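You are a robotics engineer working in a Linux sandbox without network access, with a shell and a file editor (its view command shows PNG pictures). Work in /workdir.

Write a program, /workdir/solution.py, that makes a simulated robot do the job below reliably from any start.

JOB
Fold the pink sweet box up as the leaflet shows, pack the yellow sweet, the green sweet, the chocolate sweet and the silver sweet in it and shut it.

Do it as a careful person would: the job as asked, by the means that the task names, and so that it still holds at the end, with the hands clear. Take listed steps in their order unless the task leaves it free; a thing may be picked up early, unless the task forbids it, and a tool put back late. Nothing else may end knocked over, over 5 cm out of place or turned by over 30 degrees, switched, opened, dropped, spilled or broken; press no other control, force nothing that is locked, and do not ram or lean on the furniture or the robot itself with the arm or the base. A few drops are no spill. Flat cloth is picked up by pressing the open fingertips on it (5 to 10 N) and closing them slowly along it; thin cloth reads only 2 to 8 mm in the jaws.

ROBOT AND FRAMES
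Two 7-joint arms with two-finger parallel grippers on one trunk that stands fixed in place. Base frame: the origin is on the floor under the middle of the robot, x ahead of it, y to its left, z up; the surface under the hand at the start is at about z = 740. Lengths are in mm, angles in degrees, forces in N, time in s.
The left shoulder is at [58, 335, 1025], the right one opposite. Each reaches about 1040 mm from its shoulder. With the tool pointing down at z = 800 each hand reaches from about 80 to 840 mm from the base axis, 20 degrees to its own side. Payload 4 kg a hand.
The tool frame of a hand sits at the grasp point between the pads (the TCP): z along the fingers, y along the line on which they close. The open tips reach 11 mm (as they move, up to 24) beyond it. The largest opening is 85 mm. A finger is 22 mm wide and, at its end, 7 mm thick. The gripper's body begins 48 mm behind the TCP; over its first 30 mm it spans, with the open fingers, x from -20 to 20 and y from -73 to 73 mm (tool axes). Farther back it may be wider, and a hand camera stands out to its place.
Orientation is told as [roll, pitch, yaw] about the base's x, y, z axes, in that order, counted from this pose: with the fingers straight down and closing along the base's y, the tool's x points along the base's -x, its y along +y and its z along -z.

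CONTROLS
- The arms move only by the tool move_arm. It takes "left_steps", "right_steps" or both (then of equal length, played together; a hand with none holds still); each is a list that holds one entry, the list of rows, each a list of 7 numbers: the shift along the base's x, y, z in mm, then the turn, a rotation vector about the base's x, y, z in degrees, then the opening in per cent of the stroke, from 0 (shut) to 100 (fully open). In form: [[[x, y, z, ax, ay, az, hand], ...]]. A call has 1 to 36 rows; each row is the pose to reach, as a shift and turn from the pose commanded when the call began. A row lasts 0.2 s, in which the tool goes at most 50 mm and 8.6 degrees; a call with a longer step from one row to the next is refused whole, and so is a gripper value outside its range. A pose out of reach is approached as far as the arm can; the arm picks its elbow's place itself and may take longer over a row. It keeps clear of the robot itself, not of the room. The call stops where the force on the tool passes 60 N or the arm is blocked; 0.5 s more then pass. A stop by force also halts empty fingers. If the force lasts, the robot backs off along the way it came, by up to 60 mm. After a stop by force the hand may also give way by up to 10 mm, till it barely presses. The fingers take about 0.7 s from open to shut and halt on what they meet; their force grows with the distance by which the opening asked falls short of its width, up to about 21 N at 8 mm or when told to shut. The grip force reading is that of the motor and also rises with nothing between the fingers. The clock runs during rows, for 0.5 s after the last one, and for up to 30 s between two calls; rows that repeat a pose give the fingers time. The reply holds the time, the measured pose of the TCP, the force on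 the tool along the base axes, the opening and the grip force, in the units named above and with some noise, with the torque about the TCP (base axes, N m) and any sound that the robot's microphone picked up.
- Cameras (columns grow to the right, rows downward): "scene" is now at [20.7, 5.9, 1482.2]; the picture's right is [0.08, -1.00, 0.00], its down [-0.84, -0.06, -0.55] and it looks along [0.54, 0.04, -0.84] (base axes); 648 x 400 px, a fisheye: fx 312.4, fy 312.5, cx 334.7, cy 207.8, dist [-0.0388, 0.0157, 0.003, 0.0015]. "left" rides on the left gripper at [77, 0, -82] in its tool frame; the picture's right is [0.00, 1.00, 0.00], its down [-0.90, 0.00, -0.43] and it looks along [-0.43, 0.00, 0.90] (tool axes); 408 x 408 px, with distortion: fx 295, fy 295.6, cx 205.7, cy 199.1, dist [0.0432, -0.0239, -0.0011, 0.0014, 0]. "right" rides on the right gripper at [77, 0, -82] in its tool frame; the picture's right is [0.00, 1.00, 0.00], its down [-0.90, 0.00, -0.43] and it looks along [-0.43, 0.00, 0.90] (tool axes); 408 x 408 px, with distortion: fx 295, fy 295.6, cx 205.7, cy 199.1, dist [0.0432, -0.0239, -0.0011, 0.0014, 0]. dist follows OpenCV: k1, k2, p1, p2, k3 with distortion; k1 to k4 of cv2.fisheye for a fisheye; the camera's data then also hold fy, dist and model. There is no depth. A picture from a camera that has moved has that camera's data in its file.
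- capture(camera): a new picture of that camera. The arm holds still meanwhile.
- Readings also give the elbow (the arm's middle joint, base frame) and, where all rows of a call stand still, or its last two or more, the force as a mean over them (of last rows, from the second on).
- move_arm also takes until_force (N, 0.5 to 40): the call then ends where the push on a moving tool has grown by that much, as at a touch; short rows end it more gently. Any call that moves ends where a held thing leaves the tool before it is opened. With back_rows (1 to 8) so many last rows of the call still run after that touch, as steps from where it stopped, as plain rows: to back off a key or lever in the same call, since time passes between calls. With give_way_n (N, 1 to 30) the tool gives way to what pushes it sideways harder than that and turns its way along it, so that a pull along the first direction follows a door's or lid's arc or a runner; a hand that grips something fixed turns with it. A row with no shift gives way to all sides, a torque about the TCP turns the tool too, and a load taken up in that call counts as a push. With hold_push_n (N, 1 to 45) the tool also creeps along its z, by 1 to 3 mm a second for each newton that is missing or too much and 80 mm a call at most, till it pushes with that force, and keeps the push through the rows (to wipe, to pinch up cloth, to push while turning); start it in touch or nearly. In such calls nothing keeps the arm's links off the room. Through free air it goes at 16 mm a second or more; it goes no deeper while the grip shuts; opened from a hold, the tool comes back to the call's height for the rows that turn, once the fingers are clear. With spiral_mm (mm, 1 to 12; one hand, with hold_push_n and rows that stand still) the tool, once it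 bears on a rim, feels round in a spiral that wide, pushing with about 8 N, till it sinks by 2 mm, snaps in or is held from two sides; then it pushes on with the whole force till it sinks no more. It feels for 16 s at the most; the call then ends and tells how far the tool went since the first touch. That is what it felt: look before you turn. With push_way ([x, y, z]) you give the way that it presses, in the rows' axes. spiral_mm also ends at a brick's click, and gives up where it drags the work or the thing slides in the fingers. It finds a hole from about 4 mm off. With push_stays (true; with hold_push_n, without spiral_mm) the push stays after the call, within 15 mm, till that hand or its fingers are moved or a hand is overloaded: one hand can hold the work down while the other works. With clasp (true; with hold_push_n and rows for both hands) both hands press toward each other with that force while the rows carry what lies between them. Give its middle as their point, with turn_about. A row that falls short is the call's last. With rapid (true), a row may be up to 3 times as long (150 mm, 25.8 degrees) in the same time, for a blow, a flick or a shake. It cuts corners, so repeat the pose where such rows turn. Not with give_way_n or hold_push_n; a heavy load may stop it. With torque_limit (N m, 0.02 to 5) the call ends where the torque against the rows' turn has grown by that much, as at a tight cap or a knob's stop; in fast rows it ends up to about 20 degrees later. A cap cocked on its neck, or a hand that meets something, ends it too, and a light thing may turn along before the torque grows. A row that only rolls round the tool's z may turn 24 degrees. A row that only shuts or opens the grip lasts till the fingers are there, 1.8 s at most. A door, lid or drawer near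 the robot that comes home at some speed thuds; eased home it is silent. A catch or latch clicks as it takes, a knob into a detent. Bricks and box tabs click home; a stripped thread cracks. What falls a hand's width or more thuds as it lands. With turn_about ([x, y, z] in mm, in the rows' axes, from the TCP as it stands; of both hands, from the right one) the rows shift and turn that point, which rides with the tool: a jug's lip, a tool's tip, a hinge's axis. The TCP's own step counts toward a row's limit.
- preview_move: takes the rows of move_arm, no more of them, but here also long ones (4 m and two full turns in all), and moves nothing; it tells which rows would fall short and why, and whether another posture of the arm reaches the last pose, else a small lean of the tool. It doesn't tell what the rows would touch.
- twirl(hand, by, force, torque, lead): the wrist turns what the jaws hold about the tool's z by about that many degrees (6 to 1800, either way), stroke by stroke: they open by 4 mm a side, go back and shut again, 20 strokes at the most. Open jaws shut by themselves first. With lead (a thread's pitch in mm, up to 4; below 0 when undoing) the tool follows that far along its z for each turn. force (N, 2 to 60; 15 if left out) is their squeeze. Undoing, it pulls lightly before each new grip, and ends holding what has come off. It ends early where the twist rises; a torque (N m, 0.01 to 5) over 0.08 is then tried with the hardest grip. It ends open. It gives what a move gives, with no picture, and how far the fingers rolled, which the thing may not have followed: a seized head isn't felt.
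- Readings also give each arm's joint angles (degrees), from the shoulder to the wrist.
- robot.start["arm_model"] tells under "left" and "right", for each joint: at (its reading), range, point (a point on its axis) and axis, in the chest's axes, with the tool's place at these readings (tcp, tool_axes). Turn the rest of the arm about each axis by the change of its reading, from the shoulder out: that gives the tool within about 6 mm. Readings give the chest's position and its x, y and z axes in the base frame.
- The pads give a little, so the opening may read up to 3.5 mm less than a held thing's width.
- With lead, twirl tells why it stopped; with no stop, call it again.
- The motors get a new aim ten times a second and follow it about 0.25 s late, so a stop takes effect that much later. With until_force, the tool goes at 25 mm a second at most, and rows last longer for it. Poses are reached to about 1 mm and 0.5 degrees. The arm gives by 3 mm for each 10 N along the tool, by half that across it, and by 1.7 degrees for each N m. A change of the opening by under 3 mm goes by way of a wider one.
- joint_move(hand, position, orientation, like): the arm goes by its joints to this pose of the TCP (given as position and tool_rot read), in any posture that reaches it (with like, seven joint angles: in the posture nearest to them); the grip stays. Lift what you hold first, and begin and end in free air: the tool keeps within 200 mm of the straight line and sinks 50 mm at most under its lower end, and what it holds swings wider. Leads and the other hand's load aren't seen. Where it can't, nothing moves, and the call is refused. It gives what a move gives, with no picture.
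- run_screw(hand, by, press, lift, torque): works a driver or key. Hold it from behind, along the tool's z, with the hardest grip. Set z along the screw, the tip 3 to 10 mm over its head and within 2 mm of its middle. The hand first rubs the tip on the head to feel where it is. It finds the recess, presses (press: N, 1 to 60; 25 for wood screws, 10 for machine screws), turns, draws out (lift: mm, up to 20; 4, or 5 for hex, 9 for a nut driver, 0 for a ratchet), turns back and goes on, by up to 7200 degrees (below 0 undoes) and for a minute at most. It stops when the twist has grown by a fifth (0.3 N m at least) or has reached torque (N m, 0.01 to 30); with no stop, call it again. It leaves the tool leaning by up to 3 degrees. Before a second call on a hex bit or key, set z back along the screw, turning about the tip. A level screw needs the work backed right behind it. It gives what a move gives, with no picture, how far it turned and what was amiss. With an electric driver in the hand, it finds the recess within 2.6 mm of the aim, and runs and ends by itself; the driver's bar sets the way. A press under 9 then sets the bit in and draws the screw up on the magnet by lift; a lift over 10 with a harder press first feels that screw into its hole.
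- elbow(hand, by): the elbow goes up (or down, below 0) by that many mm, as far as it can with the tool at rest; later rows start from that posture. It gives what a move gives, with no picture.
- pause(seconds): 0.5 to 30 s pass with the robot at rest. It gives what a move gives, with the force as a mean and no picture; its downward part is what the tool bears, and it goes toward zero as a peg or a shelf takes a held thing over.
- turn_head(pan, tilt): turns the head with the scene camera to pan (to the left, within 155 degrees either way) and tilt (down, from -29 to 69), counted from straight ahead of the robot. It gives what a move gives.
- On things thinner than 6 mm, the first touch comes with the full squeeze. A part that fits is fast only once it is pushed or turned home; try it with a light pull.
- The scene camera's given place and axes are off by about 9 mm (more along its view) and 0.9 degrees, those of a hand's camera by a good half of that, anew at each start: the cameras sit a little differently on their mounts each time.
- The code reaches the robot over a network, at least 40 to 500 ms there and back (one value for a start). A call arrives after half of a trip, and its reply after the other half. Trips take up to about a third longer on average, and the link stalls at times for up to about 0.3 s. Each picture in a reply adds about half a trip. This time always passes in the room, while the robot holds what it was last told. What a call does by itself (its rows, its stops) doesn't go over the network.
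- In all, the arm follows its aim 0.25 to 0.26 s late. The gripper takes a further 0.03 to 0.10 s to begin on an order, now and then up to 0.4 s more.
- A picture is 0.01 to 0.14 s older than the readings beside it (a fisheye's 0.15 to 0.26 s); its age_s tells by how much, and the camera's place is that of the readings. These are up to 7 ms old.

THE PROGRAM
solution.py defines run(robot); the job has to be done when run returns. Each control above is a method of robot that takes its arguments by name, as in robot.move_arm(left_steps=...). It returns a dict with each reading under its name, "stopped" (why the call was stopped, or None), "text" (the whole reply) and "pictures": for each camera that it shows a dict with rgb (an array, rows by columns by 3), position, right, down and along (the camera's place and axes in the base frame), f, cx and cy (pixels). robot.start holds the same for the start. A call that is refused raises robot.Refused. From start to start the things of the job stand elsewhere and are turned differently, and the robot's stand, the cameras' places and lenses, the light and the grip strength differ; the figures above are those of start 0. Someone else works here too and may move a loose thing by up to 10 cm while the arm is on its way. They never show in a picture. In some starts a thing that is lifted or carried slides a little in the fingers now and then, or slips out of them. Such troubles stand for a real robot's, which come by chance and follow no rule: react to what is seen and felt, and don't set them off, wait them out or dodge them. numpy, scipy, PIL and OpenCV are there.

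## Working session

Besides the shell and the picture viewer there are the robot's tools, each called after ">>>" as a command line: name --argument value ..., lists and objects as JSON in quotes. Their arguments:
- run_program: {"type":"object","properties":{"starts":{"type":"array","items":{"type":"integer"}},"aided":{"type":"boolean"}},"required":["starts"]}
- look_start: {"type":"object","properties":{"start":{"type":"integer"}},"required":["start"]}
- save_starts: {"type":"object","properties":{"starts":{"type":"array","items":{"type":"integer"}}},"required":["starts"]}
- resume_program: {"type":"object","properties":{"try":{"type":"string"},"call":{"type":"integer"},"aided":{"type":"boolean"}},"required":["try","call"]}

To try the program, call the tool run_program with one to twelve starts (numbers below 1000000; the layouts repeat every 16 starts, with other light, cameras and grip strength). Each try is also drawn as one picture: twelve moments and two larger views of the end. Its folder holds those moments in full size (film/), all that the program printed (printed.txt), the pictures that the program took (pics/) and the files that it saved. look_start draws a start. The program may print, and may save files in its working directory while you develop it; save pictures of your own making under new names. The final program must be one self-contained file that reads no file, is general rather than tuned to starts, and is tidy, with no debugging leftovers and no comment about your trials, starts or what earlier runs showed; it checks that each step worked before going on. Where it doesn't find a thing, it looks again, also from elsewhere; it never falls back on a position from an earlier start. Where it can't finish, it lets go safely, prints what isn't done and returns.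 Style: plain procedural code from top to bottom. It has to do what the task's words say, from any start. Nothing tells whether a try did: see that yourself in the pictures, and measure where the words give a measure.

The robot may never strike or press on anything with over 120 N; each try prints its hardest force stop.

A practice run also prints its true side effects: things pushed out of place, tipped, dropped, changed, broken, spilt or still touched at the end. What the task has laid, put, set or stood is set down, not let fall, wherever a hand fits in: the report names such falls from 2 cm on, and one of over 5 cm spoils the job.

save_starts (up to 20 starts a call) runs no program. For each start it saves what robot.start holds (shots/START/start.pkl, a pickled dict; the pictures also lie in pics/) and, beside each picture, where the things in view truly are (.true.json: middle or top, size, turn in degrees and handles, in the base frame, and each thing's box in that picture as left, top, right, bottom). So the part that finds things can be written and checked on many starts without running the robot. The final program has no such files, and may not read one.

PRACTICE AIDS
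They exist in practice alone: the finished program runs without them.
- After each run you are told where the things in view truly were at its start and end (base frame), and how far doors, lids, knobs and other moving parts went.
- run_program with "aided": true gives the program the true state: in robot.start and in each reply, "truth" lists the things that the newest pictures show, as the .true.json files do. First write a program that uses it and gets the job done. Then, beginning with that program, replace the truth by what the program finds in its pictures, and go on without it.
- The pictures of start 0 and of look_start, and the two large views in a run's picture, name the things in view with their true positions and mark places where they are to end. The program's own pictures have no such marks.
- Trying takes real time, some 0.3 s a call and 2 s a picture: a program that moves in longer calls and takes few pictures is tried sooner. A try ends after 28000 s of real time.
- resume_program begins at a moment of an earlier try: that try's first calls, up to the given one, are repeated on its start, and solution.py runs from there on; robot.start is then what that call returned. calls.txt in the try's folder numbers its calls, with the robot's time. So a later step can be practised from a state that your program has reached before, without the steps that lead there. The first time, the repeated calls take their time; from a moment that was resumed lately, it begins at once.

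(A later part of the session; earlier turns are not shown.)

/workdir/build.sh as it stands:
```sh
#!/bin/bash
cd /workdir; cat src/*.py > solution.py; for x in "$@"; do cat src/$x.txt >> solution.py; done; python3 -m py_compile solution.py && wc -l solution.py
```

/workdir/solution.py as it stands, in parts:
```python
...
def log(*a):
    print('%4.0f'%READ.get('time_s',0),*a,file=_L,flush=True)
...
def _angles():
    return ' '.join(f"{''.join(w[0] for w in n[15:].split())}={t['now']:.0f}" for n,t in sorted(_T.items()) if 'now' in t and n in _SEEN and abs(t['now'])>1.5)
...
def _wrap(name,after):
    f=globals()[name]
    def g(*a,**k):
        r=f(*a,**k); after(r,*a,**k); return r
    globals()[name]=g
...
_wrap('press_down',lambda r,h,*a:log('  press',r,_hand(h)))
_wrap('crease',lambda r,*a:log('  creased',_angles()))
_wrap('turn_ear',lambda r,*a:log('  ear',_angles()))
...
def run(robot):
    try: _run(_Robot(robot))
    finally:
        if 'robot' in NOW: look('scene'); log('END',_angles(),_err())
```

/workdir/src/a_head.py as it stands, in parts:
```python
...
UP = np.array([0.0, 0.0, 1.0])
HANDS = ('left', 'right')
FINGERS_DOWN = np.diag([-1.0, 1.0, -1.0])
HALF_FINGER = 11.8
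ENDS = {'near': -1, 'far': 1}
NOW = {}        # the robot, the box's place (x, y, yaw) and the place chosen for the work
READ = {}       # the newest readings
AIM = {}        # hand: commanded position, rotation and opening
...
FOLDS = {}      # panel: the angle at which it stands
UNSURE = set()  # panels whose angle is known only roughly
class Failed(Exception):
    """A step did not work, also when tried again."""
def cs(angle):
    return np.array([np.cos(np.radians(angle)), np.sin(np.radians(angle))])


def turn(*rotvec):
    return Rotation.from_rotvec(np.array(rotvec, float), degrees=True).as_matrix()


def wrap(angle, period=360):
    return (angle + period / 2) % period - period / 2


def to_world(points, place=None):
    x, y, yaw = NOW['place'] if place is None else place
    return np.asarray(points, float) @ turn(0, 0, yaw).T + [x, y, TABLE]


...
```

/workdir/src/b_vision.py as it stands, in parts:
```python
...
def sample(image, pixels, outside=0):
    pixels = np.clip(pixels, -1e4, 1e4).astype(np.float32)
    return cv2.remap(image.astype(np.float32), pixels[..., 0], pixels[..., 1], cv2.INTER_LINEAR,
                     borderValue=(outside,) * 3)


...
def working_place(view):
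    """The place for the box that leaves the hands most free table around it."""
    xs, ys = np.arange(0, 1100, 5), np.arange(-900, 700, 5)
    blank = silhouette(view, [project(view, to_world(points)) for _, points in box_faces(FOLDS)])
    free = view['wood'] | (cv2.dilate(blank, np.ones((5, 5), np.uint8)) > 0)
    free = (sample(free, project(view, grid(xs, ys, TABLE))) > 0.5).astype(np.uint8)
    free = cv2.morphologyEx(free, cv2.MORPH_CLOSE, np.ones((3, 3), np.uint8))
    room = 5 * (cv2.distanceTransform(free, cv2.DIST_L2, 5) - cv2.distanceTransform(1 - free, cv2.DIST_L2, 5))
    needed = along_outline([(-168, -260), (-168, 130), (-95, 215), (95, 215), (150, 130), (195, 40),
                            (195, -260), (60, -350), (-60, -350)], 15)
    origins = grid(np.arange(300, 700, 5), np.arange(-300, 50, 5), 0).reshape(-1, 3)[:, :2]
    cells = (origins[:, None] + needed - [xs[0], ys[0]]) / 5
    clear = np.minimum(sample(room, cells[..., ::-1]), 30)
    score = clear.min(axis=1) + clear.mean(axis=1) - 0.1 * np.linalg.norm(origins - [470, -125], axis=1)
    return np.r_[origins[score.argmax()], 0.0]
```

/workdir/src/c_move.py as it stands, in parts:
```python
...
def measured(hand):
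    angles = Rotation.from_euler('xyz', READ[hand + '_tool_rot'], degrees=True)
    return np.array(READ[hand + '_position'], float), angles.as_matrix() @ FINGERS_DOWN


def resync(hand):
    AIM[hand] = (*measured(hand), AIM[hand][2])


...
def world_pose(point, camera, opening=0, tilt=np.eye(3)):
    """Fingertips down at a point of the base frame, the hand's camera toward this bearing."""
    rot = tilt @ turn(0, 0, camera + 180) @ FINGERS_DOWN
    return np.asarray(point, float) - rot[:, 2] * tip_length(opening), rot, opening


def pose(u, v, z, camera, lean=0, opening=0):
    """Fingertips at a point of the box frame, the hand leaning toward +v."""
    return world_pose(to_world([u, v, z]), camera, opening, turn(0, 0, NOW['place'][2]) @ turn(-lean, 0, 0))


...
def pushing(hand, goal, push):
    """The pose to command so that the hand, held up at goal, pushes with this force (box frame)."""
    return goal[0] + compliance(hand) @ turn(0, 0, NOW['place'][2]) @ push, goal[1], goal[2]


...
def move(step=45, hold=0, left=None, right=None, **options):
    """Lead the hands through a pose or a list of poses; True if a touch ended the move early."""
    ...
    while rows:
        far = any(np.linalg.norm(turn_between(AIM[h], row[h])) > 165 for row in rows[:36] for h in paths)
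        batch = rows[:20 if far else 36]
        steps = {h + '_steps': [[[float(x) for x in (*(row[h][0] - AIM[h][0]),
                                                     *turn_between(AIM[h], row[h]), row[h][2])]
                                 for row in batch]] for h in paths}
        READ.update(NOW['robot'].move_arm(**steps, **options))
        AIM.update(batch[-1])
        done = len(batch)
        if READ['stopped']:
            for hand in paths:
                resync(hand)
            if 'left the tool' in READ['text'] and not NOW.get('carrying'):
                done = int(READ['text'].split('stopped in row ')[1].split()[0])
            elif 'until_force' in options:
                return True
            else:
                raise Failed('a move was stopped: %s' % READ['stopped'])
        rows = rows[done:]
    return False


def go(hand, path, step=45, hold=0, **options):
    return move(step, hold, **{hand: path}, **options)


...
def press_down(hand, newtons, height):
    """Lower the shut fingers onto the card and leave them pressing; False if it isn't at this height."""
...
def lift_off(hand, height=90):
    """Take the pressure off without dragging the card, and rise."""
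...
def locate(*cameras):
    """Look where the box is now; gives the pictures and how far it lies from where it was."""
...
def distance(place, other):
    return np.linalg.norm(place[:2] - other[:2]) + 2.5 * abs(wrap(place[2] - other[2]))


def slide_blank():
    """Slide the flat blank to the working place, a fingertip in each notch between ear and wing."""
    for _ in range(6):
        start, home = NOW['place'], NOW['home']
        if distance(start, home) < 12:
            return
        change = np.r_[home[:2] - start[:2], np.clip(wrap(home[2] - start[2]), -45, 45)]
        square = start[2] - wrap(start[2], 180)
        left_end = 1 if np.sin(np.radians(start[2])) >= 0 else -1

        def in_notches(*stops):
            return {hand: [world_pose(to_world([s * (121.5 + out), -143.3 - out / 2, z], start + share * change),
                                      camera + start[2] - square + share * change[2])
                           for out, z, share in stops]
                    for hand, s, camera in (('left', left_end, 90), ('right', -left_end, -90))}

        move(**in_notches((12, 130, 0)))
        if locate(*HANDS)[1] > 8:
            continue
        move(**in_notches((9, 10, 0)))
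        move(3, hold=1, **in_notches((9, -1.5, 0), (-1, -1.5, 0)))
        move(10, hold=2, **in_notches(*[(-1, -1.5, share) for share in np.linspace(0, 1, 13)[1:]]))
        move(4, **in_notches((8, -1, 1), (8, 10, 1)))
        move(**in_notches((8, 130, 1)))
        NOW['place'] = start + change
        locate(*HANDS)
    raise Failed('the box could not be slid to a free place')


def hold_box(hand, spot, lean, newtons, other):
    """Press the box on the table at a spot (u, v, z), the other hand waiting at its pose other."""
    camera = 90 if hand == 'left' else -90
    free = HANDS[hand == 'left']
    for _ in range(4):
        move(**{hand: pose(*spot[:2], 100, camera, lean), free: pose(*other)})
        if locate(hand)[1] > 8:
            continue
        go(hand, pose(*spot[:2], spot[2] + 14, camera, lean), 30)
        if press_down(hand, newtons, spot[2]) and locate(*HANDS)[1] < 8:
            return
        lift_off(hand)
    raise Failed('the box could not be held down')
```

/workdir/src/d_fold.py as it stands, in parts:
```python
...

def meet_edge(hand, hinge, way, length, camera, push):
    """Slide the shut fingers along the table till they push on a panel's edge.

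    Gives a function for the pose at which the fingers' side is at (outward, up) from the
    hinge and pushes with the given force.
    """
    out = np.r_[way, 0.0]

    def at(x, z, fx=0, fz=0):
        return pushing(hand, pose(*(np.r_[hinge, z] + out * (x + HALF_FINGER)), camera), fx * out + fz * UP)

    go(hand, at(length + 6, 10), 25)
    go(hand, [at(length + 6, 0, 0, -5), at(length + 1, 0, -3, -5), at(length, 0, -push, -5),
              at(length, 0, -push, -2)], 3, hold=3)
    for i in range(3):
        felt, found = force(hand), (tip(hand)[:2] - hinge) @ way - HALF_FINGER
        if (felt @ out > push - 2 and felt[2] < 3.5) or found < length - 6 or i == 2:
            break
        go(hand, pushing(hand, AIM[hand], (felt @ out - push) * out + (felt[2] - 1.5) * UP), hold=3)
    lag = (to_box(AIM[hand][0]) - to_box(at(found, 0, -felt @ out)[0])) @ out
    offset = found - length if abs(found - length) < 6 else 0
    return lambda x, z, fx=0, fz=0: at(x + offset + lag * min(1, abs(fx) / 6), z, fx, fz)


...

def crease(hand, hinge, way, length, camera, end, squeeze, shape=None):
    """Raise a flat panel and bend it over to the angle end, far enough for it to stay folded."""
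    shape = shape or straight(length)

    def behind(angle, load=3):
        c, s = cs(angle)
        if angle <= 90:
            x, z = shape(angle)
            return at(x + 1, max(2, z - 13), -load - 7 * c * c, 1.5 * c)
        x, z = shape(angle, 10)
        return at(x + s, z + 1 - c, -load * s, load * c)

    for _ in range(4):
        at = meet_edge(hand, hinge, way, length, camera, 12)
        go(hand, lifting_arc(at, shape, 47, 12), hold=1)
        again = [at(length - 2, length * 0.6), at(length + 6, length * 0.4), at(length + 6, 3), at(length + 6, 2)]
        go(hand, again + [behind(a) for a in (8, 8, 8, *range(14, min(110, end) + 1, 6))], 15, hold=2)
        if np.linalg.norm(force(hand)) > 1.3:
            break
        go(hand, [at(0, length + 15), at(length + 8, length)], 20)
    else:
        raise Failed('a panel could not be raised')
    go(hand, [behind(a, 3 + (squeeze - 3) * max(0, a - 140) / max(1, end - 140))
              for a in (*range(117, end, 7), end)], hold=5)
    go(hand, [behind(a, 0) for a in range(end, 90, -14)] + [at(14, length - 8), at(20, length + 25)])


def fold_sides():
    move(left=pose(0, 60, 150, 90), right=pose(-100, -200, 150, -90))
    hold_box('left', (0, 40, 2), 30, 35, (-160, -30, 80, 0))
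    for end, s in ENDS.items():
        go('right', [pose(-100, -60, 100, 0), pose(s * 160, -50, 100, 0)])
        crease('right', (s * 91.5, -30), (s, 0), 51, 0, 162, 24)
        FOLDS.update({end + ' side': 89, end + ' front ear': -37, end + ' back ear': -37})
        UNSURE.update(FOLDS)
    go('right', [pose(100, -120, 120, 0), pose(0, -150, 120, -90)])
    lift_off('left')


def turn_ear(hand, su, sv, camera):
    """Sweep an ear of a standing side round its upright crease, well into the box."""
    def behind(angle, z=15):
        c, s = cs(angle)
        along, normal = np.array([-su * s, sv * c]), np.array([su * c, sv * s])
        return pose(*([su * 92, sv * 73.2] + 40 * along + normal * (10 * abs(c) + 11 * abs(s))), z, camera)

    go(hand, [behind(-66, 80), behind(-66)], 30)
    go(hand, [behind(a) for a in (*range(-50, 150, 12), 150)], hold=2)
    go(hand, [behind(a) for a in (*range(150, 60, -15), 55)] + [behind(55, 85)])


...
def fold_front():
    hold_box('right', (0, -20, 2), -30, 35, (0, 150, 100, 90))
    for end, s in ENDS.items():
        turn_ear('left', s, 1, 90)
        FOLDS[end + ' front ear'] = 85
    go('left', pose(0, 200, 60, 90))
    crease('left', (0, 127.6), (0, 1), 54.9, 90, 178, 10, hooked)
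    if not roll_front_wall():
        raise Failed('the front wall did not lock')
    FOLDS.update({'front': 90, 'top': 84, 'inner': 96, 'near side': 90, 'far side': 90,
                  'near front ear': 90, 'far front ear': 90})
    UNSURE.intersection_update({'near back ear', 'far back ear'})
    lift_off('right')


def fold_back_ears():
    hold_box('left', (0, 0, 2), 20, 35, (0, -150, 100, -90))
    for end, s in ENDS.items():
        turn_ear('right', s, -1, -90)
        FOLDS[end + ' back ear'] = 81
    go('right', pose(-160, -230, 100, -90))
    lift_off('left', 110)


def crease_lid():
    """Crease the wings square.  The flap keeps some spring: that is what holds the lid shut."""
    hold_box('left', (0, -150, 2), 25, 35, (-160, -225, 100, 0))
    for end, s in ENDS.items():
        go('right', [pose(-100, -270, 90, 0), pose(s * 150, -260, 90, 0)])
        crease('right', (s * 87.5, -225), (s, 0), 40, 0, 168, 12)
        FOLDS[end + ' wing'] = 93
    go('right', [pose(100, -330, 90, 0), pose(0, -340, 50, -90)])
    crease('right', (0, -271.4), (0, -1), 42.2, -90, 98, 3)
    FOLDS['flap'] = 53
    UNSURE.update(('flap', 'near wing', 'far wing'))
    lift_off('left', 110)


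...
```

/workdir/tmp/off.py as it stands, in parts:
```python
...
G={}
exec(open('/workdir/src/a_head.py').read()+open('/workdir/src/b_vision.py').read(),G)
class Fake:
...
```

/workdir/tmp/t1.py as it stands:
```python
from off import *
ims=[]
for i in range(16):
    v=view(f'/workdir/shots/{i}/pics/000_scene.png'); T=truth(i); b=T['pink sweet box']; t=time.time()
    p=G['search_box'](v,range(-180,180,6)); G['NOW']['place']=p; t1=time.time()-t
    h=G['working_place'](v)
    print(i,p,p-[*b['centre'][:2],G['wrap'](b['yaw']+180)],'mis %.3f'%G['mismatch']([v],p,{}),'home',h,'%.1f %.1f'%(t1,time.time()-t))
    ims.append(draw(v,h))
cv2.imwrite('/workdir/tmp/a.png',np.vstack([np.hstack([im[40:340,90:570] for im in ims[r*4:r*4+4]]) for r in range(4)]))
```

>>> run_program --starts '[14,7]' --aided true

```text
start 14: the program crashed; ended at 93 s after 62 calls; force stops 0; side effects: none; picture: runs/053_start14/film.png
truly, at the start (base frame, mm): pink sweet box middle [447.0, -134.0, 741.0], turned 142.0 degrees; yellow sweet middle [468.0, 250.0, 753.0], turned 100.0 degrees; pink sweet box inside top [446.0, -136.0, 743.0], turned 142.0 degrees; green sweet middle [455.0, 323.0, 753.0], turned 100.0 degrees; chocolate sweet middle [395.0, 237.0, 753.0], turned 100.0 degrees; silver sweet middle [382.0, 310.0, 752.0], turned 100.0 degrees; pink sweet box left side middle [539.0, -206.0, 741.0], turned to -0.0 degrees (shut 90.0, open 0.0); pink sweet box left front ear middle [602.0, -125.0, 741.0], turned to -0.0 degrees (shut 90.0, open 0.0); pink sweet box front wall middle [509.0, -53.0, 741.0], turned to -0.0 degrees (shut 90.0, open 0.0); pink sweet box wall top middle [527.0, -30.0, 741.0], turned to -0.0 degrees (shut 90.0, open 0.0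); pink sweet box inner wall middle [544.0, -8.0, 741.0], turned to -0.0 degrees (shut 90.0, open 0.0); sweets tray middle [425.0, 280.0, 746.0], turned 100.0 degrees; pink sweet box left back ear middle [477.0, -286.0, 741.0], turned to 0.0 degrees (shut 90.0, open 0.0); pink sweet box back wall middle [384.0, -216.0, 741.0], turned to -0.0 degrees (shut 90.0, open 0.0); sweet box leaflet middle [782.0, -148.0, 873.0], turned -77.0 degrees; pink sweet box right side middle [354.0, -63.0, 741.0], turned to 0.0 degrees (shut 90.0, open 0.0)
truly, at the end (base frame, mm): pink sweet box middle [443.0, -124.0, 741.0], turned 179.0 degrees; yellow sweet middle [468.0, 250.0, 753.0], turned 100.0 degrees; pink sweet box inside top [443.0, -126.0, 743.0], turned 179.0 degrees; green sweet middle [455.0, 323.0, 753.0], turned 100.0 degrees; chocolate sweet middle [395.0, 237.0, 753.0], turned 100.0 degrees; silver sweet middle [382.0, 310.0, 752.0], turned 100.0 degrees; pink sweet box right side middle [326.0, -122.0, 742.0], turned to 0.0 degrees (shut 90.0, open 0.0); pink sweet box front wall middle [445.0, -22.0, 742.0], turned to 0.0 degrees (shut 90.0, open 0.0); pink sweet box right back ear middle [325.0, -224.0, 742.0], turned to 0.0 degrees (shut 90.0, open 0.0); pink sweet box wall top middle [445.0, 7.0, 742.0], turned to -0.0 degrees (shut 90.0, open 0.0); pink sweet box inner wall middle [445.0, 36.0, 742.0], turned to -0.0 degrees (shut 90.0, open 0.0); pink sweet box left front ear middle [562.0, -23.0, 742.0], turned to 0.0 degrees (shut 90.0, open 0.0); pink sweet box left side middle [560.0, -125.0, 742.0], turned to 0.0 degrees (shut 90.0, open 0.0); pink sweet box right front ear middle [328.0, -20.0, 742.0], turned to 0.0 degrees (shut 90.0, open 0.0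); pink sweet box back wall middle [442.0, -226.0, 741.0], turned to -0.0 degrees (shut 90.0, open 0.0); pink sweet box right lid wing middle [334.0, -325.0, 742.0], turned to 0.0 degrees (shut 90.0, open 0.0)
truly, parts that move: pink sweet box left side turns from 90 (shut) to 0 (open) degrees: -0 at the start, -0 to -0 on the way, 0 at the end; pink sweet box left front ear turns from 90 (shut) to 0 (open) degrees: -0 at the start, -0 to -0 on the way, 0 at the end; pink sweet box front wall turns from 90 (shut) to 0 (open) degrees: -0 at the start, -0 to -0 on the way, 0 at the end; pink sweet box wall top turns from 90 (shut) to 0 (open) degrees: -0 at the start, -0 to -0 on the way, -0 at the end; pink sweet box inner wall turns from 90 (shut) to 0 (open) degrees: -0 at the start, -0 to -0 on the way, -0 at the end; pink sweet box left back ear turns from 90 (shut) to 0 (open) degrees: 0 at the start, 0 to 0 on the way, 0 at the end; pink sweet box back wall turns from 90 (shut) to 0 (open) degrees: -0 at the start, -0 to -0 on the way, -0 at the end; pink sweet box right side turns from 90 (shut) to 0 (open) degrees: 0 at the start, 0 to 0 on the way, 0 at the end
Traceback (most recent call last):
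  File "solution.py", line 789, in run
    try: _run(_Robot(robot))
         ~~~~^^^^^^^^^^^^^^^
  File "solution.py", line 736, in run
    fold_sides()
    ~~~~~~~~~~^^
  File "solution.py", line 773, in g
    r=f(*a,**k); after(r,*a,**k); return r
  File "solution.py", line 602, in fold_sides
    hold_box('left', (0, 40, 2), 30, 35, (-160, -30, 80, 0))
    ~~~~~~~~^^^^^^^^^^^^^^^^^^^^^^^^^^^^^^^^^^^^^^^^^^^^^^^^
  File "solution.py", line 523, in hold_box
    raise Failed('the box could not be held down')
<run_path>.Failed: the box could not be held down

start 7: the program crashed; ended at 73 s after 34 calls; force stops 1, the hardest at 60 N; side effects: sweet box left side is still touched; picture: runs/053_start7/film.png
truly, at the start (base frame, mm): pink sweet box middle [405.0, -164.0, 741.0], turned -171.0 degrees; yellow sweet middle [500.0, 163.0, 753.0], turned 57.0 degrees; pink sweet box inside top [405.0, -166.0, 743.0], turned -171.0 degrees; green sweet middle [540.0, 225.0, 753.0], turned 57.0 degrees; chocolate sweet middle [438.0, 204.0, 753.0], turned 57.0 degrees; silver sweet middle [478.0, 266.0, 752.0], turned 57.0 degrees; pink sweet box front wall middle [390.0, -63.0, 741.0], turned to -0.0 degrees (shut 90.0, open 0.0); pink sweet box left front ear middle [505.0, -45.0, 741.0], turned to -0.0 degrees (shut 90.0, open 0.0); pink sweet box left side middle [521.0, -147.0, 741.0], turned to 0.0 degrees (shut 90.0, open 0.0); sweets tray middle [489.0, 214.0, 746.0], turned 57.0 degrees; pink sweet box wall top middle [385.0, -35.0, 741.0], turned to -0.0 degrees (shut 90.0, open 0.0); pink sweet box inner wall middle [381.0, -7.0, 741.0], turned to -0.0 degrees (shut 90.0, open 0.0); sweet box leaflet middle [676.0, -214.0, 873.0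], turned -85.0 degrees; pink sweet box back wall middle [421.0, -265.0, 741.0], turned to -0.0 degrees (shut 90.0, open 0.0); pink sweet box left back ear middle [536.0, -247.0, 741.0], turned to 0.0 degrees (shut 90.0, open 0.0); pink sweet box right front ear middle [274.0, -81.0, 741.0], turned to -0.0 degrees (shut 90.0, open 0.0)
truly, at the end (base frame, mm): pink sweet box middle [385.0, -201.0, 741.0], turned -174.0 degrees; yellow sweet middle [500.0, 163.0, 753.0], turned 57.0 degrees; pink sweet box inside top [385.0, -203.0, 743.0], turned -174.0 degrees; chocolate sweet middle [438.0, 204.0, 753.0], turned 57.0 degrees; pink sweet box left side middle [501.0, -188.0, 741.0], turned to -0.0 degrees (shut 90.0, open 0.0); pink sweet box right back ear middle [279.0, -315.0, 742.0], turned to 0.1 degrees (shut 90.0, open 0.0); pink sweet box left back ear middle [512.0, -289.0, 742.0], turned to 1.0 degrees (shut 90.0, open 0.0); pink sweet box right lid wing middle [300.0, -413.0, 742.0], turned to 0.1 degrees (shut 90.0, open 0.0); pink sweet box back wall middle [396.0, -303.0, 741.0], turned to 0.0 degrees (shut 90.0, open 0.0); pink sweet box lid middle [406.0, -399.0, 741.0], turned to -0.0 degrees (shut 90.0, open 0.0); pink sweet box left front ear middle [490.0, -86.0, 742.0], turned to 0.2 degrees (shut 90.0, open 0.0); pink sweet box right side middle [268.0, -213.0, 742.0], turned to 0.1 degrees (shut 90.0, open 0.0); sweet box leaflet middle [676.0, -214.0, 873.0], turned -85.0 degrees; pink sweet box left lid wing middle [512.0, -391.0, 742.0], turned to 0.1 degrees (shut 90.0, open 0.0); pink sweet box front wall middle [374.0, -99.0, 742.0], turned to 0.6 degrees (shut 90.0, open 0.0); pink sweet box lid flap middle [416.0, -491.0, 741.0],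 turned to -0.0 degrees (shut 90.0, open 0.0)
truly, parts that move: pink sweet box front wall turns from 90 (shut) to 0 (open) degrees: -0 at the start, -0 to 0.6 on the way, 0.6 at the end; pink sweet box left front ear turns from 90 (shut) to 0 (open) degrees: -0 at the start, -0 to 0.2 on the way, 0.2 at the end; pink sweet box left side turns from 90 (shut) to 0 (open) degrees: 0 at the start, 0 to 0.1 on the way, -0 at the end; pink sweet box wall top turns from 90 (shut) to 0 (open) degrees: -0 at the start, -0 to -0 on the way, -0 at the end; pink sweet box inner wall turns from 90 (shut) to 0 (open) degrees: -0 at the start, -0 to -0 on the way, -0 at the end; pink sweet box back wall turns from 90 (shut) to 0 (open) degrees: -0 at the start, -0 to -0 on the way, 0 at the end; pink sweet box left back ear turns from 90 (shut) to 0 (open) degrees: 0 at the start, 0 to 1 on the way, 1 at the end; pink sweet box right front ear turns from 90 (shut) to 0 (open) degrees: -0 at the start, -0 to -0 on the way, -0 at the end
Traceback (most recent call last):
  File "solution.py", line 789, in run
    try: _run(_Robot(robot))
         ~~~~^^^^^^^^^^^^^^^
  File "solution.py", line 735, in run
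    slide_blank()
    ~~~~~~~~~~~^^
  File "solution.py", line 773, in g
    r=f(*a,**k); after(r,*a,**k); return r
  File "solution.py", line 501, in slide_blank
    move(**in_notches((9, 10, 0)))
    ~~~~^^^^^^^^^^^^^^^^^^^^^^^^^^
  File "solution.py", line 382, in move
    raise Failed('a move was stopped: %s' % READ['stopped'])
<run_path>.Failed: a move was stopped: stopped in row 3 (left hand): the force on the tool passed its limit at 60 N (the readings are from after the stop); the commanded pose is now the measured one
```

```bash
cd /workdir; cat runs/053_start14/log.txt; echo; cat runs/053_start7/log.txt
```

```text
  36 survey [ 448.  -133.6  -37.6] err [1.  0.4 0.4] home [ 440. -125.    0.] {'left': [-1.7, 2.4, 2.9, 0.0, -0.1, -0.5], 'right': [-3.5, 5.4, -3.1, 0.4, 0.1, 0.5], 'scene': [11.2, 4.2, 5.1, -1.2, -0.7, 0.3]}
  42  locate 20 ('left', 'right') moved 1.1 err [0.5 0.4 0.6] mis [0.02, 0.01, 0.0]
  55  locate 28 ('left', 'right') moved 6.0 err [0.9 1.1 0.3] mis [0.02, 0.01, 0.0]
  55 == slide_blank call 28 j7 {'left': 169.2, 'right': 157.8} 
  62  locate 32 ('left',) moved 0.7 err [1.1 1.2 0.2] mis [0.02, 0.01]
  66   press False l tip [-0.4 39.4  8.3] F [1.2 0.5 1.9]
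  70  locate 40 ('left',) moved 0.2 err [1.2 1.3 0.1] mis [0.02, 0.01]
  73   press False l tip [-0.  39.2  8.3] F [-1.4  0.6  1.5]
  78  locate 48 ('left',) moved 0.4 err [1.3 1.1 0.2] mis [0.02, 0.01]
  82   press False l tip [-0.1 39.3  8.3] F [-0.2  0.9  0.4]
  86  locate 56 ('left',) moved 0.2 err [1.1 1.2 0.2] mis [0.02, 0.01]
  89   press False l tip [ 0.2 39.4  8.4] F [-0.4 -0.7  0.6]
  92 END  [1.1 1.2 0.2]

  41 survey [ 404.7 -164.     8.7] err [-0.3  0.  -0.3] home [ 365. -255.    0.] {'left': [5.2, 3.0, -2.2, -0.1, -0.4, 0.2], 'right': [-4.5, -8.1, 6.1, -0.4, 0.5, -0.0], 'scene': [-0.3, -6.8, 8.2, -0.3, 0.7, 0.1]}
  41    ! call 17 move_arm ['left hand out of reach, approached as far as the arm can: row 5 (row 5: joint 4 at its end (1 is at the shoulder); short by 34.0 mm and 2.0 degrees)']
  49  locate 20 ('left', 'right') moved 0.9 err [ 0.  -0.4 -0.5] mis [0.01, 0.0, 0.0]
  55    ! call 23 move_arm ['left hand out of reach, approached as far as the arm can: row 15 (row 15: joint 4 at its end (1 is at the shoulder); short by 6.0 mm and 1.0 degrees)']
  61    ! call 24 move_arm ['left hand out of reach, approached as far as the arm can: row 3 (row 3: joint 4 at its end (1 is at the shoulder); short by 6.0 mm and 0.0 degrees)', 'right hand out of reach, approached as far as the arm can: row 3 (row 3: joint 4, 7 at its end (1 is at the shoulder); short by 5.0 mm and 0.0 degrees)']
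  63    ! call 25 move_arm ['left hand out of reach, approached as far as the arm can: row 2 (row 2: joint 4 at its end (1 is at the shoulder); short by 21.0 mm and 0.0 degrees)']
  66  locate 28 ('left', 'right') moved 72.1 err [-0.3  0.1 -0.2] mis [0.01, 0.01, 0.0]
  70  locate 32 ('left', 'right') moved 0.7 err [ 0.   0.5 -0.1] mis [0.01, 0.0, 0.0]
  70    ! call 33 move_arm ['stopped in row 3 (left hand): the force on the tool passed its limit at 60 N (the readings are from after the stop); the commanded pose is now the measured one']
  73 END  [ 0.   0.5 -0.1]
```

```bash
cd /workdir
python3 - <<'E'
s=open('src/c_move.py').read()
s=s.replace('''def pose(u, v, z, camera, lean=0, opening=0):
    """Fingertips at a point of the box frame, the hand leaning toward +v."""
    return world_pose(to_world([u, v, z]), camera, opening, turn(0, 0, NOW['place'][2]) @ turn(-lean, 0, 0))
''','''def pose(u, v, z, camera, lean=0, opening=0, lean_u=0):
    """Fingertips at a point of the box frame, the hand leaning toward +v and toward +u."""
    tilt = turn(0, 0, NOW['place'][2]) @ turn(-lean, lean_u, 0)
    return world_pose(to_world([u, v, z]), camera, opening, tilt)


def least_lean(hand, goal, most):
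    """The least lean at which the pose goal(lean) keeps the wrist far enough from its shoulder."""
    for lean in range(most):
        position, rot, _ = goal(lean)
        if np.linalg.norm(position - 280 * rot[:, 2] - SHOULDERS[hand]) > 262:
            return lean
    return most
''')
s=s.replace('''        done = len(batch)
        if READ['stopped']:''','''        done = len(batch)
        for hand in paths:
            if hand + ' hand out of reach' in READ['text']:
                if np.linalg.norm(measured(hand)[0] - AIM[hand][0]) > 3:
                    resync(hand)
        if READ['stopped']:''')
a=s.index("def slide_blank"); b=s.index("def hold_box")
s=s[:a]+'''def slide_blank():
    """Slide the flat blank to the working place between two fingertips in corners of its outline."""
    corners = {'left': ([-95, 143.3], [-1, 1], 90), 'right': ([121.5, -143.3], [1, -0.5], -90)}
    for _ in range(6):
        start, home = NOW['place'], NOW['home']
        if distance(start, home) < 12:
            return
        change = np.r_[home[:2] - start[:2], np.clip(wrap(home[2] - start[2]), -45, 45)]

        def in_corners(*stops):
            return {hand: [world_pose(to_world([*np.add(corner, np.multiply(way, out)), z], start + share * change),
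                                      camera + start[2] + share * change[2]) for out, z, share in stops]
                    for hand, (corner, way, camera) in corners.items()}

        move(**in_corners((10, 130, 0)))
        if locate(*HANDS)[1] > 8:
            continue
        move(**in_corners((8, 12, 0)))
        move(3, hold=1, **in_corners((8, -1.5, 0), (-1, -1.5, 0)))
        move(10, hold=2, **in_corners(*[(-1, -1.5, share) for share in np.linspace(0, 1, 13)[1:]]))
        move(4, **in_corners((7, -1, 1), (7, 10, 1)))
        move(**in_corners((7, 130, 1)))
        NOW['place'] = start + change
        locate(*HANDS)
    raise Failed('the box could not be slid to a free place')


'''+s[b:]
s=s.replace('''        go(hand, pose(*spot[:2], spot[2] + 14, camera, lean), 30)
        if press_down(hand, newtons, spot[2]) and''','''        height = spot[2] + HALF_FINGER * abs(cs(lean)[1])
        go(hand, pose(*spot[:2], height + 10, camera, lean), 30)
        if press_down(hand, newtons, height) and''')
open('src/c_move.py','w').write(s)

s=open('src/a_head.py').read()
s=s.replace("FINGERS_DOWN =","SHOULDERS = {'left': np.array([60, 335, 1025]), 'right': np.array([60, -335, 1025])}\nFINGERS_DOWN =")
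open('src/a_head.py','w').write(s)

s=open('src/b_vision.py').read()
a=s.index("    clear = np.minimum(sample(room"); b=s.index("    return np.r_[origins[score")
s=s[:a]+'''    clear = np.minimum(sample(room, cells[..., ::-1]), 16)
    reach = np.linalg.norm(origins[:, None] + [[140, 80], [30, -35]] - SHOULDERS['left'][:2], axis=2).max(axis=1)
    score = (clear.min(axis=1) + clear.mean(axis=1) - 0.01 * np.maximum(reach - 660, 0) ** 2
             - 0.1 * np.linalg.norm(origins - [480, -170], axis=1))
'''+s[b:]
s=s.replace('"""The place for the box that leaves the hands most free table around it."""','"""A place for the box that both arms reach well and that has free table around it."""')
open('src/b_vision.py','w').write(s)

s=open('src/d_fold.py').read()
s=s.replace("def meet_edge(hand, hinge, way, length, camera, push):","def meet_edge(hand, hinge, way, length, camera, push, lean=0):")
s=s.replace('''        return pushing(hand, pose(*(np.r_[hinge, z] + out * (x + HALF_FINGER)), camera), fx * out + fz * UP)
''','''        point = np.r_[hinge, z + 6 * abs(cs(lean)[1])] + out * (x + HALF_FINGER)
        return pushing(hand, pose(*point, camera, lean), fx * out + fz * UP)
''')
s=s.replace("end, squeeze, shape=None):","end, squeeze, shape=None, lean=0):").replace("length, camera, 12)","length, camera, 12, lean)")
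a=s.index("def fold_sides"); b=s.index("def turn_ear")
s=s[:a]+'''def fold_side(end, hand, v):
    s = ENDS[end]
    crease(hand, (s * 91.5, v), (s, 0), 51, 0, 162, 24)
    FOLDS.update({end + ' side': 89, end + ' front ear': -37, end + ' back ear': -37})
    UNSURE.update(FOLDS)


def fold_sides():
    """Fold both sides up; the right hand is left holding the box."""
    hold_box('left', (0, 40, 2), 30, 35, (150, -50, 100, 0))
    fold_side('far', 'right', -30)
    go('right', [pose(100, -120, 120, 0), pose(0, -150, 120, -90)])
    lift_off('left')
    go('left', pose(-60, 140, 110, 45))
    hold_box('right', (0, -30, 2), -30, 35, (-150, 60, 100, 0))
    fold_side('near', 'left', 40)
    go('left', [pose(-110, 110, 110, 0), pose(-60, 150, 110, 90)])


'''+s[b:]
s=s.replace('''        return pose(*([su * 92, sv * 73.2] + 40 * along + normal * (10 * abs(c) + 11 * abs(s))), z, camera)
''','''        u, v = [su * 92, sv * 73.2] + 40 * along + normal * (10 * abs(c) + 11 * abs(s))
        lean = least_lean(hand, lambda a: pose(u, v, 15, camera, lean_u=a), 15)
        return pose(u, v, z, camera, lean_u=lean)
''')
s=s.replace('''    hold_box('right', (0, -20, 2), -30, 35, (0, 150, 100, 90))
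''','''    locate('left')
''')
s=s.replace('''    go('right', pose(-160, -230, 100, -90))
    lift_off('left', 110)
''','''    go('right', pose(60, -240, 100, -90))
    lift_off('left', 110)
''')
a=s.index("    hold_box('left', (0, -150, 2)"); b=s.index("    crease('right', (0, -271.4)")
s=s[:a]+'''    hold_box('left', (0, -150, 2), 25, 35, (140, -250, 100, 0))
    for end, s in (('far', 1), ('near', -1)):
        lean = -least_lean('right', lambda a: pose(s * 148, -225, 3, 0, -a), 36)
        go('right', [pose(s * 50, -280, 100, 0, lean), pose(s * 146, -235, 80, 0, lean)])
        crease('right', (s * 87.5, -225), (s, 0), 40, 0, 168, 12, lean=lean)
        FOLDS[end + ' wing'] = 93
    go('right', [pose(-50, -330, 90, 0), pose(0, -340, 50, -90)])
'''+s[b:]
open('src/d_fold.py','w').write(s)
s=open('src/debug.txt').read()
s=s.replace("_wrap('crease',lambda r,*a:log('  creased',_angles()))","_wrap('crease',lambda r,*a,**k:log('  creased',k,_angles()))")
s=s.replace("    finally:\n","    except Failed as e: log('FAILED',e); print('FAILED',e)\n    finally:\n")
open('src/debug.txt','w').write(s)
E
./build.sh debug; cd tmp; python3 t1.py | cut -d' ' -f1- | sed 's/.*home/home/' | tr '\n' ';'
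```

```text
819 solution.py
home [ 495. -135.    0.] 2.2 2.4;home [ 475. -120.    0.] 2.1 2.2;home [ 450. -145.    0.] 1.9 2.1;home [ 415. -180.    0.] 1.8 1.9;home [ 425. -160.    0.] 1.7 1.8;home [ 430. -155.    0.] 1.8 1.9;home [450.   0.   0.] 1.6 1.7;home [ 360. -180.    0.] 1.8 1.9;home [ 415. -165.    0.] 2.0 2.1;home [ 370. -215.    0.] 2.1 2.2;home [ 440. -165.    0.] 2.0 2.2;home [ 385. -140.    0.] 2.1 2.2;home [ 485. -140.    0.] 1.7 1.8;home [ 450. -145.    0.] 1.8 1.8;home [ 450. -145.    0.] 1.4 1.5;home [ 375. -175.    0.] 1.1 1.2;
```

>>> run_program --starts '[7,12]' --aided true

```text
start 7: the program ran to its end; ended at 231 s after 103 calls; force stops 0; side effects: sweet box is still touched; picture: runs/054_start7/film.png
truly, at the start (base frame, mm): pink sweet box middle [405.0, -164.0, 741.0], turned -171.0 degrees; yellow sweet middle [500.0, 163.0, 753.0], turned 57.0 degrees; pink sweet box inside top [405.0, -166.0, 743.0], turned -171.0 degrees; green sweet middle [540.0, 225.0, 753.0], turned 57.0 degrees; chocolate sweet middle [438.0, 204.0, 753.0], turned 57.0 degrees; silver sweet middle [478.0, 266.0, 752.0], turned 57.0 degrees; pink sweet box front wall middle [390.0, -63.0, 741.0], turned to -0.0 degrees (shut 90.0, open 0.0); pink sweet box left front ear middle [505.0, -45.0, 741.0], turned to -0.0 degrees (shut 90.0, open 0.0); pink sweet box left side middle [521.0, -147.0, 741.0], turned to 0.0 degrees (shut 90.0, open 0.0); sweets tray middle [489.0, 214.0, 746.0], turned 57.0 degrees; pink sweet box wall top middle [385.0, -35.0, 741.0], turned to -0.0 degrees (shut 90.0, open 0.0); pink sweet box inner wall middle [381.0, -7.0, 741.0], turned to -0.0 degrees (shut 90.0, open 0.0); sweet box leaflet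 middle [676.0, -214.0, 873.0], turned -85.0 degrees; pink sweet box back wall middle [421.0, -265.0, 741.0], turned to -0.0 degrees (shut 90.0, open 0.0); pink sweet box left back ear middle [536.0, -247.0, 741.0], turned to 0.0 degrees (shut 90.0, open 0.0); pink sweet box right front ear middle [274.0, -81.0, 741.0], turned to -0.0 degrees (shut 90.0, open 0.0)
truly, at the end (base frame, mm): pink sweet box middle [361.0, -183.0, 741.0], turned 179.0 degrees; yellow sweet middle [500.0, 163.0, 753.0], turned 57.0 degrees; pink sweet box inside top [361.0, -185.0, 743.0], turned 179.0 degrees; green sweet middle [540.0, 225.0, 753.0], turned 57.0 degrees; chocolate sweet middle [438.0, 204.0, 753.0], turned 57.0 degrees; silver sweet middle [478.0, 266.0, 752.0], turned 57.0 degrees; pink sweet box back wall middle [360.0, -285.0, 742.0], turned to 0.3 degrees (shut 90.0, open 0.0); pink sweet box inner wall middle [362.0, -102.0, 793.0], turned to 35.8 degrees (shut 90.0, open 0.0); pink sweet box wall top middle [362.0, -76.0, 784.0], turned to 77.4 degrees (shut 90.0, open 0.0); pink sweet box left side middle [454.0, -184.0, 767.0], turned to 87.0 degrees (shut 90.0, open 0.0); pink sweet box right side middle [268.0, -182.0, 767.0], turned to 87.0 degrees (shut 90.0, open 0.0); pink sweet box front wall middle [362.0, -90.0, 761.0], turned to 50.3 degrees (shut 90.0, open 0.0); pink sweet box left front ear middle [425.0, -108.0, 768.0], turned to 84.8 degrees (shut 90.0, open 0.0); pink sweet box right front ear middle [298.0, -107.0, 768.0], turned to 84.8 degrees (shut 90.0, open 0.0); pink sweet box left back ear middle [471.0, -279.0, 766.0], turned to -38.8 degrees (shut 90.0, open 0.0); pink sweet box right back ear middle [249.0, -277.0, 766.0], turned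 to -38.5 degrees (shut 90.0, open 0.0)
truly, parts that move: pink sweet box front wall turns from 90 (shut) to 0 (open) degrees: -0 at the start, -0.1 to 88.9 on the way, 50.3 at the end; pink sweet box left front ear turns from 90 (shut) to 0 (open) degrees: -0 at the start, -78.9 to 150 on the way, 84.8 at the end; pink sweet box left side turns from 90 (shut) to 0 (open) degrees: 0 at the start, 0 to 161.6 on the way, 87 at the end; pink sweet box wall top turns from 90 (shut) to 0 (open) degrees: -0 at the start, -0 to 154.6 on the way, 77.4 at the end; pink sweet box inner wall turns from 90 (shut) to 0 (open) degrees: -0 at the start, -0 to 69.6 on the way, 35.8 at the end; pink sweet box back wall turns from 90 (shut) to 0 (open) degrees: -0 at the start, -0 to 2.6 on the way, 0.3 at the end; pink sweet box left back ear turns from 90 (shut) to 0 (open) degrees: 0 at the start, -78.9 to 0 on the way, -38.8 at the end; pink sweet box right front ear turns from 90 (shut) to 0 (open) degrees: -0 at the start, -78.8 to 146 on the way, 84.8 at the end
FAILED the front wall did not lock

start 12: the program ran to its end; ended at 428 s after 174 calls; force stops 0; side effects: none; picture: runs/054_start12/film.png
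truly, at the start (base frame, mm): pink sweet box middle [471.0, -122.0, 741.0], turned -177.0 degrees; yellow sweet middle [637.0, 182.0, 753.0], turned 153.0 degrees; pink sweet box inside top [471.0, -124.0, 743.0], turned -177.0 degrees; green sweet middle [570.0, 215.0, 753.0], turned 153.0 degrees; chocolate sweet middle [603.0, 116.0, 753.0], turned 153.0 degrees; silver sweet middle [537.0, 149.0, 752.0], turned 153.0 degrees; pink sweet box back wall middle [476.0, -224.0, 741.0], turned to -0.0 degrees (shut 90.0, open 0.0); sweets tray middle [587.0, 165.0, 746.0], turned 153.0 degrees; pink sweet box left back ear middle [592.0, -218.0, 741.0], turned to 0.0 degrees (shut 90.0, open 0.0); pink sweet box lid middle [480.0, -321.0, 741.0], turned to 0.0 degrees (shut 90.0, open 0.0); pink sweet box left side middle [588.0, -117.0, 741.0], turned to 0.0 degrees (shut 90.0, open 0.0); pink sweet box left lid wing middle [587.0, -319.0, 741.0], turned to 0.0 degrees (shut 90.0, open 0.0); pink sweet box right back ear middle [359.0, -229.0, 741.0], turned to 0.0 degrees (shut 90.0, open 0.0); pink sweet box right side middle [354.0, -127.0, 741.0], turned to 0.0 degrees (shut 90.0, open 0.0); pink sweet box right lid wing middle [374.0, -329.0, 741.0], turned to 0.0 degrees (shut 90.0, open 0.0); pink sweet box inner wall middle [463.0, 37.0, 741.0], turned to -0.0 degrees (shut 90.0, open 0.0)
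truly, at the end (base frame, mm): pink sweet box middle [452.0, -140.0, 741.0], turned -180.0 degrees; yellow sweet middle [637.0, 182.0, 753.0], turned 153.0 degrees; pink sweet box inside top [452.0, -141.0, 743.0], turned -180.0 degrees; green sweet middle [570.0, 215.0, 753.0], turned 153.0 degrees; chocolate sweet middle [603.0, 116.0, 753.0], turned 153.0 degrees; silver sweet middle [537.0, 149.0, 752.0], turned 153.0 degrees; pink sweet box left side middle [544.0, -139.0, 767.0], turned to 88.9 degrees (shut 90.0, open 0.0); pink sweet box wall top middle [452.0, -66.0, 793.0], turned to 84.8 degrees (shut 90.0, open 0.0); pink sweet box right lid wing middle [366.0, -322.0, 813.0], turned to 89.2 degrees (shut 90.0, open 0.0); pink sweet box left back ear middle [516.0, -216.0, 768.0], turned to 82.5 degrees (shut 90.0, open 0.0); pink sweet box inner wall middle [452.0, -70.0, 768.0], turned to 94.4 degrees (shut 90.0, open 0.0); pink sweet box front wall middle [452.0, -63.0, 767.0], turned to 89.5 degrees (shut 90.0, open 0.0); pink sweet box lid flap middle [453.0, -397.0, 844.0], turned to 53.4 degrees (shut 90.0, open 0.0); pink sweet box back wall middle [453.0, -239.0, 753.0], turned to 26.2 degrees (shut 90.0, open 0.0); pink sweet box right front ear middle [389.0, -66.0, 768.0], turned to 89.6 degrees (shut 90.0, open 0.0); pink sweet box right back ear middle [389.0, -217.0, 768.0], turned to 82.6 degrees (shut 90.0, open 0.0)
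truly, parts that move: pink sweet box back wall turns from 90 (shut) to 0 (open) degrees: -0 at the start, -0.2 to 73 on the way, 26.2 at the end; pink sweet box left back ear turns from 90 (shut) to 0 (open) degrees: 0 at the start, -78.9 to 155.2 on the way, 82.5 at the end; pink sweet box lid turns from 90 (shut) to 0 (open) degrees: 0 at the start, -1.8 to 2.3 on the way, -1.8 at the end; pink sweet box left side turns from 90 (shut) to 0 (open) degrees: 0 at the start, 0 to 161.6 on the way, 88.9 at the end; pink sweet box left lid wing turns from 90 (shut) to 0 (open) degrees: 0 at the start, 0 to 172 on the way, 94.4 at the end; pink sweet box right back ear turns from 90 (shut) to 0 (open) degrees: 0 at the start, -78.8 to 155.3 on the way, 82.6 at the end; pink sweet box right side turns from 90 (shut) to 0 (open) degrees: 0 at the start, 0 to 161.5 on the way, 88.9 at the end; pink sweet box right lid wing turns from 90 (shut) to 0 (open) degrees: 0 at the start, 0 to 170.1 on the way, 89.2 at the end
```

```bash
cd /workdir; cat runs/054_start7/log.txt; echo; cat runs/054_start12/log.txt
```

```text
  40 survey [ 404.6 -164.     8.8] err [-0.4  0.  -0.2] home [ 360. -185.    0.] {'left': [4.8, 2.7, -2.2, -0.1, -0.3, 0.1], 'right': [-4.3, -8.0, 6.2, -0.4, 0.5, -0.1], 'scene': [0.5, -7.2, 7.9, -0.3, 0.7, 0.1]}
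  47  locate 20 ('left', 'right') moved 1.4 err [0.2 0.6 0. ] mis [0.01, 0.01, 0.0]
  62  locate 28 ('left', 'right') moved 2.4 err [0.5 1.3 0.3] mis [0.01, 0.01, 0.01]
  62 == slide_blank call 28 j7 {'left': 165.8, 'right': 165.1} 
  66  locate 31 ('left',) moved 1.6 err [-0.1  0.5  0. ] mis [0.01, 0.01]
  73   press True l tip [-0.4 40.3  7.9] F [-0.6  1.2 35.8]
  73  locate 37 ('left', 'right') moved 1.0 err [0.5 0.8 0.2] mis [0.01, 0.0, 0.01]
  81   edge (91.5, -30) off -1.5 r tip [152.8 -30.2   0.1] F [11.5  0.2  0.5]
  96   creased {} lbe=-39 lfe=-39 ls=86
 109  locate 52 ('right',) moved 2.4 err [ 0.6  0.4 -0.3] mis [0.02, 0.03]
 115   press True r tip [ -0.  -31.1   7.6] F [-0.5 -2.3 34.9]
 115  locate 58 ('left', 'right') moved 2.0 err [-1.1  0.6 -0.2] mis [0.03, 0.01, 0.0]
 124   edge (-91.5, 40) off -2.5 l tip [-151.8   40.7    0. ] F [-10.5   0.8   1.8]
 140   creased {} ls=86 rbe=-39 rfe=-39 rs=86
 143 == fold_sides call 66 j7 {'left': 145.7, 'right': 87.4} ls=86 rbe=-39 rfe=-39 rs=86
 143  locate 68 ('left',) moved 4.4 err [-0.2  1.3  0.2] mis [0.03, 0.01]
 155   ear lbe=-39 ls=86 rbe=-39 rfe=77 rs=83
 165   ear lbe=-39 lfe=79 ls=83 rbe=-39 rfe=77 rs=83
 175   edge (0, 127.6) off -1.3 l tip [  1.1 193.    0. ] F [ 0.6 12.3  0.8]
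 190   creased {} iw=10 lbe=-39 lfe=79 ls=83 rbe=-39 rfe=77 rs=82 wt=85
 197   edge (0, 76.5) off -1.6 l tip [  0.6 138.7   0.7] F [-0.2  9.1 -0.2]
 231 FAILED the front wall did not lock
 231 END fw=50 iw=36 lbe=-39 lfe=85 ls=87 rbe=-38 rfe=85 rs=87 wt=77 [ 0.8 -1.7  0.2]

  50 survey [ 470.5 -121.4    2.6] err [-0.5  0.6 -0.4] home [ 455. -140.    0.] {'left': [1.9, 1.1, 13.1, -0.4, 0.3, -0.1], 'right': [2.8, -4.8, 8.9, 0.0, 0.3, -0.1], 'scene': [-2.7, -0.5, 2.6, 0.1, 0.1, -0.4]}
  56  locate 20 ('left', 'right') moved 1.3 err [ 0.3  0.7 -0.3] mis [0.02, 0.01, 0.0]
  71  locate 28 ('left', 'right') moved 2.6 err [0.5 0.6 0.4] mis [0.01, 0.01, 0.0]
  71 == slide_blank call 28 j7 {'left': 156.9, 'right': 153.4} 
  77  locate 31 ('left',) moved 0.7 err [0.5 0.4 0.2] mis [0.01, 0.01]
  84   press True l tip [ 1.3 40.9  7.9] F [ 0.7  1.5 35.9]
  84  locate 37 ('left', 'right') moved 0.8 err [-0.   0.4  0.3] mis [0.02, 0.0, 0.01]
  94   edge (91.5, -30) off -0.8 r tip [153.5 -29.7   0.2] F [11.9 -1.5  2.8]
 110   creased {} lbe=-39 lfe=-39 ls=86
 124  locate 52 ('right',) moved 5.8 err [0.3 0.6 0.1] mis [0.02, 0.04]
 132   press True r tip [ -0.5 -30.8   7.8] F [ 0.5 -0.7 35.9]
 132  locate 58 ('left', 'right') moved 1.5 err [-1.1  0.8  0.2] mis [0.03, 0.01, 0.0]
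 141   edge (-91.5, 40) off -2.1 l tip [-152.2   40.7   -0.1] F [-12.9   1.1   3.3]
 157   creased {} lfe=-39 ls=86 rbe=-40 rfe=-40 rs=87
 161 == fold_sides call 66 j7 {'left': 142.6, 'right': 95.4} lfe=-39 ls=86 rbe=-40 rfe=-39 rs=87
 161  locate 68 ('left',) moved 3.0 err [-0.1  0.7 -0.2] mis [0.02, 0.01]
 173   ear lbe=-39 ls=86 rbe=-39 rfe=79 rs=83
 184   ear lbe=-39 lfe=79 ls=83 rbe=-39 rfe=79 rs=83
 193   edge (0, 127.6) off -0.9 l tip [  0.5 193.4   0.4] F [ 0.7 11.4 -0.4]
 209   creased {} fw=3 iw=9 lbe=-39 lfe=79 ls=83 rbe=-39 rfe=79 rs=83 wt=86
 216   edge (0, 76.5) off -2.0 l tip [ -0.4 138.3   0.2] F [-1.4  9.9  0.4]
 248    ! call 98 move_arm ['heard: click, click']
 255 == fold_front call 102 j7 {'left': 157.1, 'right': 65.0} fw=90 iw=95 lbe=-39 lfe=90 ls=90 rbe=-39 rfe=90 rs=90 wt=84
 259  locate 105 ('left',) moved 5.6 err [-0.   2.  -0.2] mis [0.02, 0.01]
 267   press True l tip [-0.5 -0.2  6.2] F [-0.9  1.6 36.6]
 267  locate 111 ('left', 'right') moved 0.9 err [-0.1  1.5 -0.3] mis [0.02, 0.01, 0.01]
 281   ear fw=90 iw=95 lbe=-39 ls=90 rbe=83 rs=90 wt=84
 292   ear fw=90 iw=95 lbe=82 ls=90 rbe=83 rs=90 wt=84
 299 == fold_back_ears call 121 j7 {'left': 135.7, 'right': 112.9} fw=90 iw=95 lbe=82 ls=90 rbe=83 rs=90 wt=84
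 303  locate 124 ('left',) moved 1.7 err [ 0.1  0.5 -0.1] mis [0.02, 0.03]
 311   press True l tip [   0.5 -150.3    6.9] F [-0.6  0.2 34.3]
 311  locate 130 ('left', 'right') moved 0.6 err [ 0.4  1.1 -0.1] mis [0.02, 0.0, 0.01]
 322   edge (87.5, -225) off -1.2 r tip [ 138.1 -226.3    0. ] F [11.7 -1.6  1.4]
 339   creased {'lean': 0} lbe=82 llw=94 ls=90 rbe=82 rs=90 wt=85
 347   edge (-87.5, -225) off 1.8 r tip [-141.1 -225.9    1.4] F [-12.2  -4.    0.7]
 363   creased {'lean': -13} lbe=82 llw=94 ls=90 rbe=82 rlw=93 rs=90 wt=85
 374   edge (0, -271.4) off -1.2 r tip [  -1.  -324.2    0. ] F [ -2.1 -12.8   1.7]
 387   creased {} lbe=82 llw=94 ls=90 lf=54 rbe=82 rlw=93 rs=90 wt=85
 393 == crease_lid call 155 j7 {'left': 140.4, 'right': 75.9} lbe=82 llw=94 ls=90 lf=53 rbe=82 rlw=93 rs=90 wt=85
 395  locate 158 ('left',) moved 4.4 err [-0.9  2.7  0.2] mis [0.02, 0.0]
 402   press True l tip [ 45.  -14.3   7.1] F [ 0.5  0.4 25.1]
 402  locate 164 ('left', 'right') moved 0.7 err [-1.   2.1  0.2] mis [0.02, 0.0, 0.02]
 427 == raise_back_wall call 173 j7 {'left': 125.2, 'right': 141.3} bw=26 fw=90 iw=94 lbe=82 ls=89 lf=53 rbe=83 rlw=89 rs=89 wt=85
 427 END bw=26 fw=90 iw=94 lbe=82 ls=89 lf=53 rbe=83 rlw=89 rs=89 wt=85 [0.  4.1 0.2]
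```

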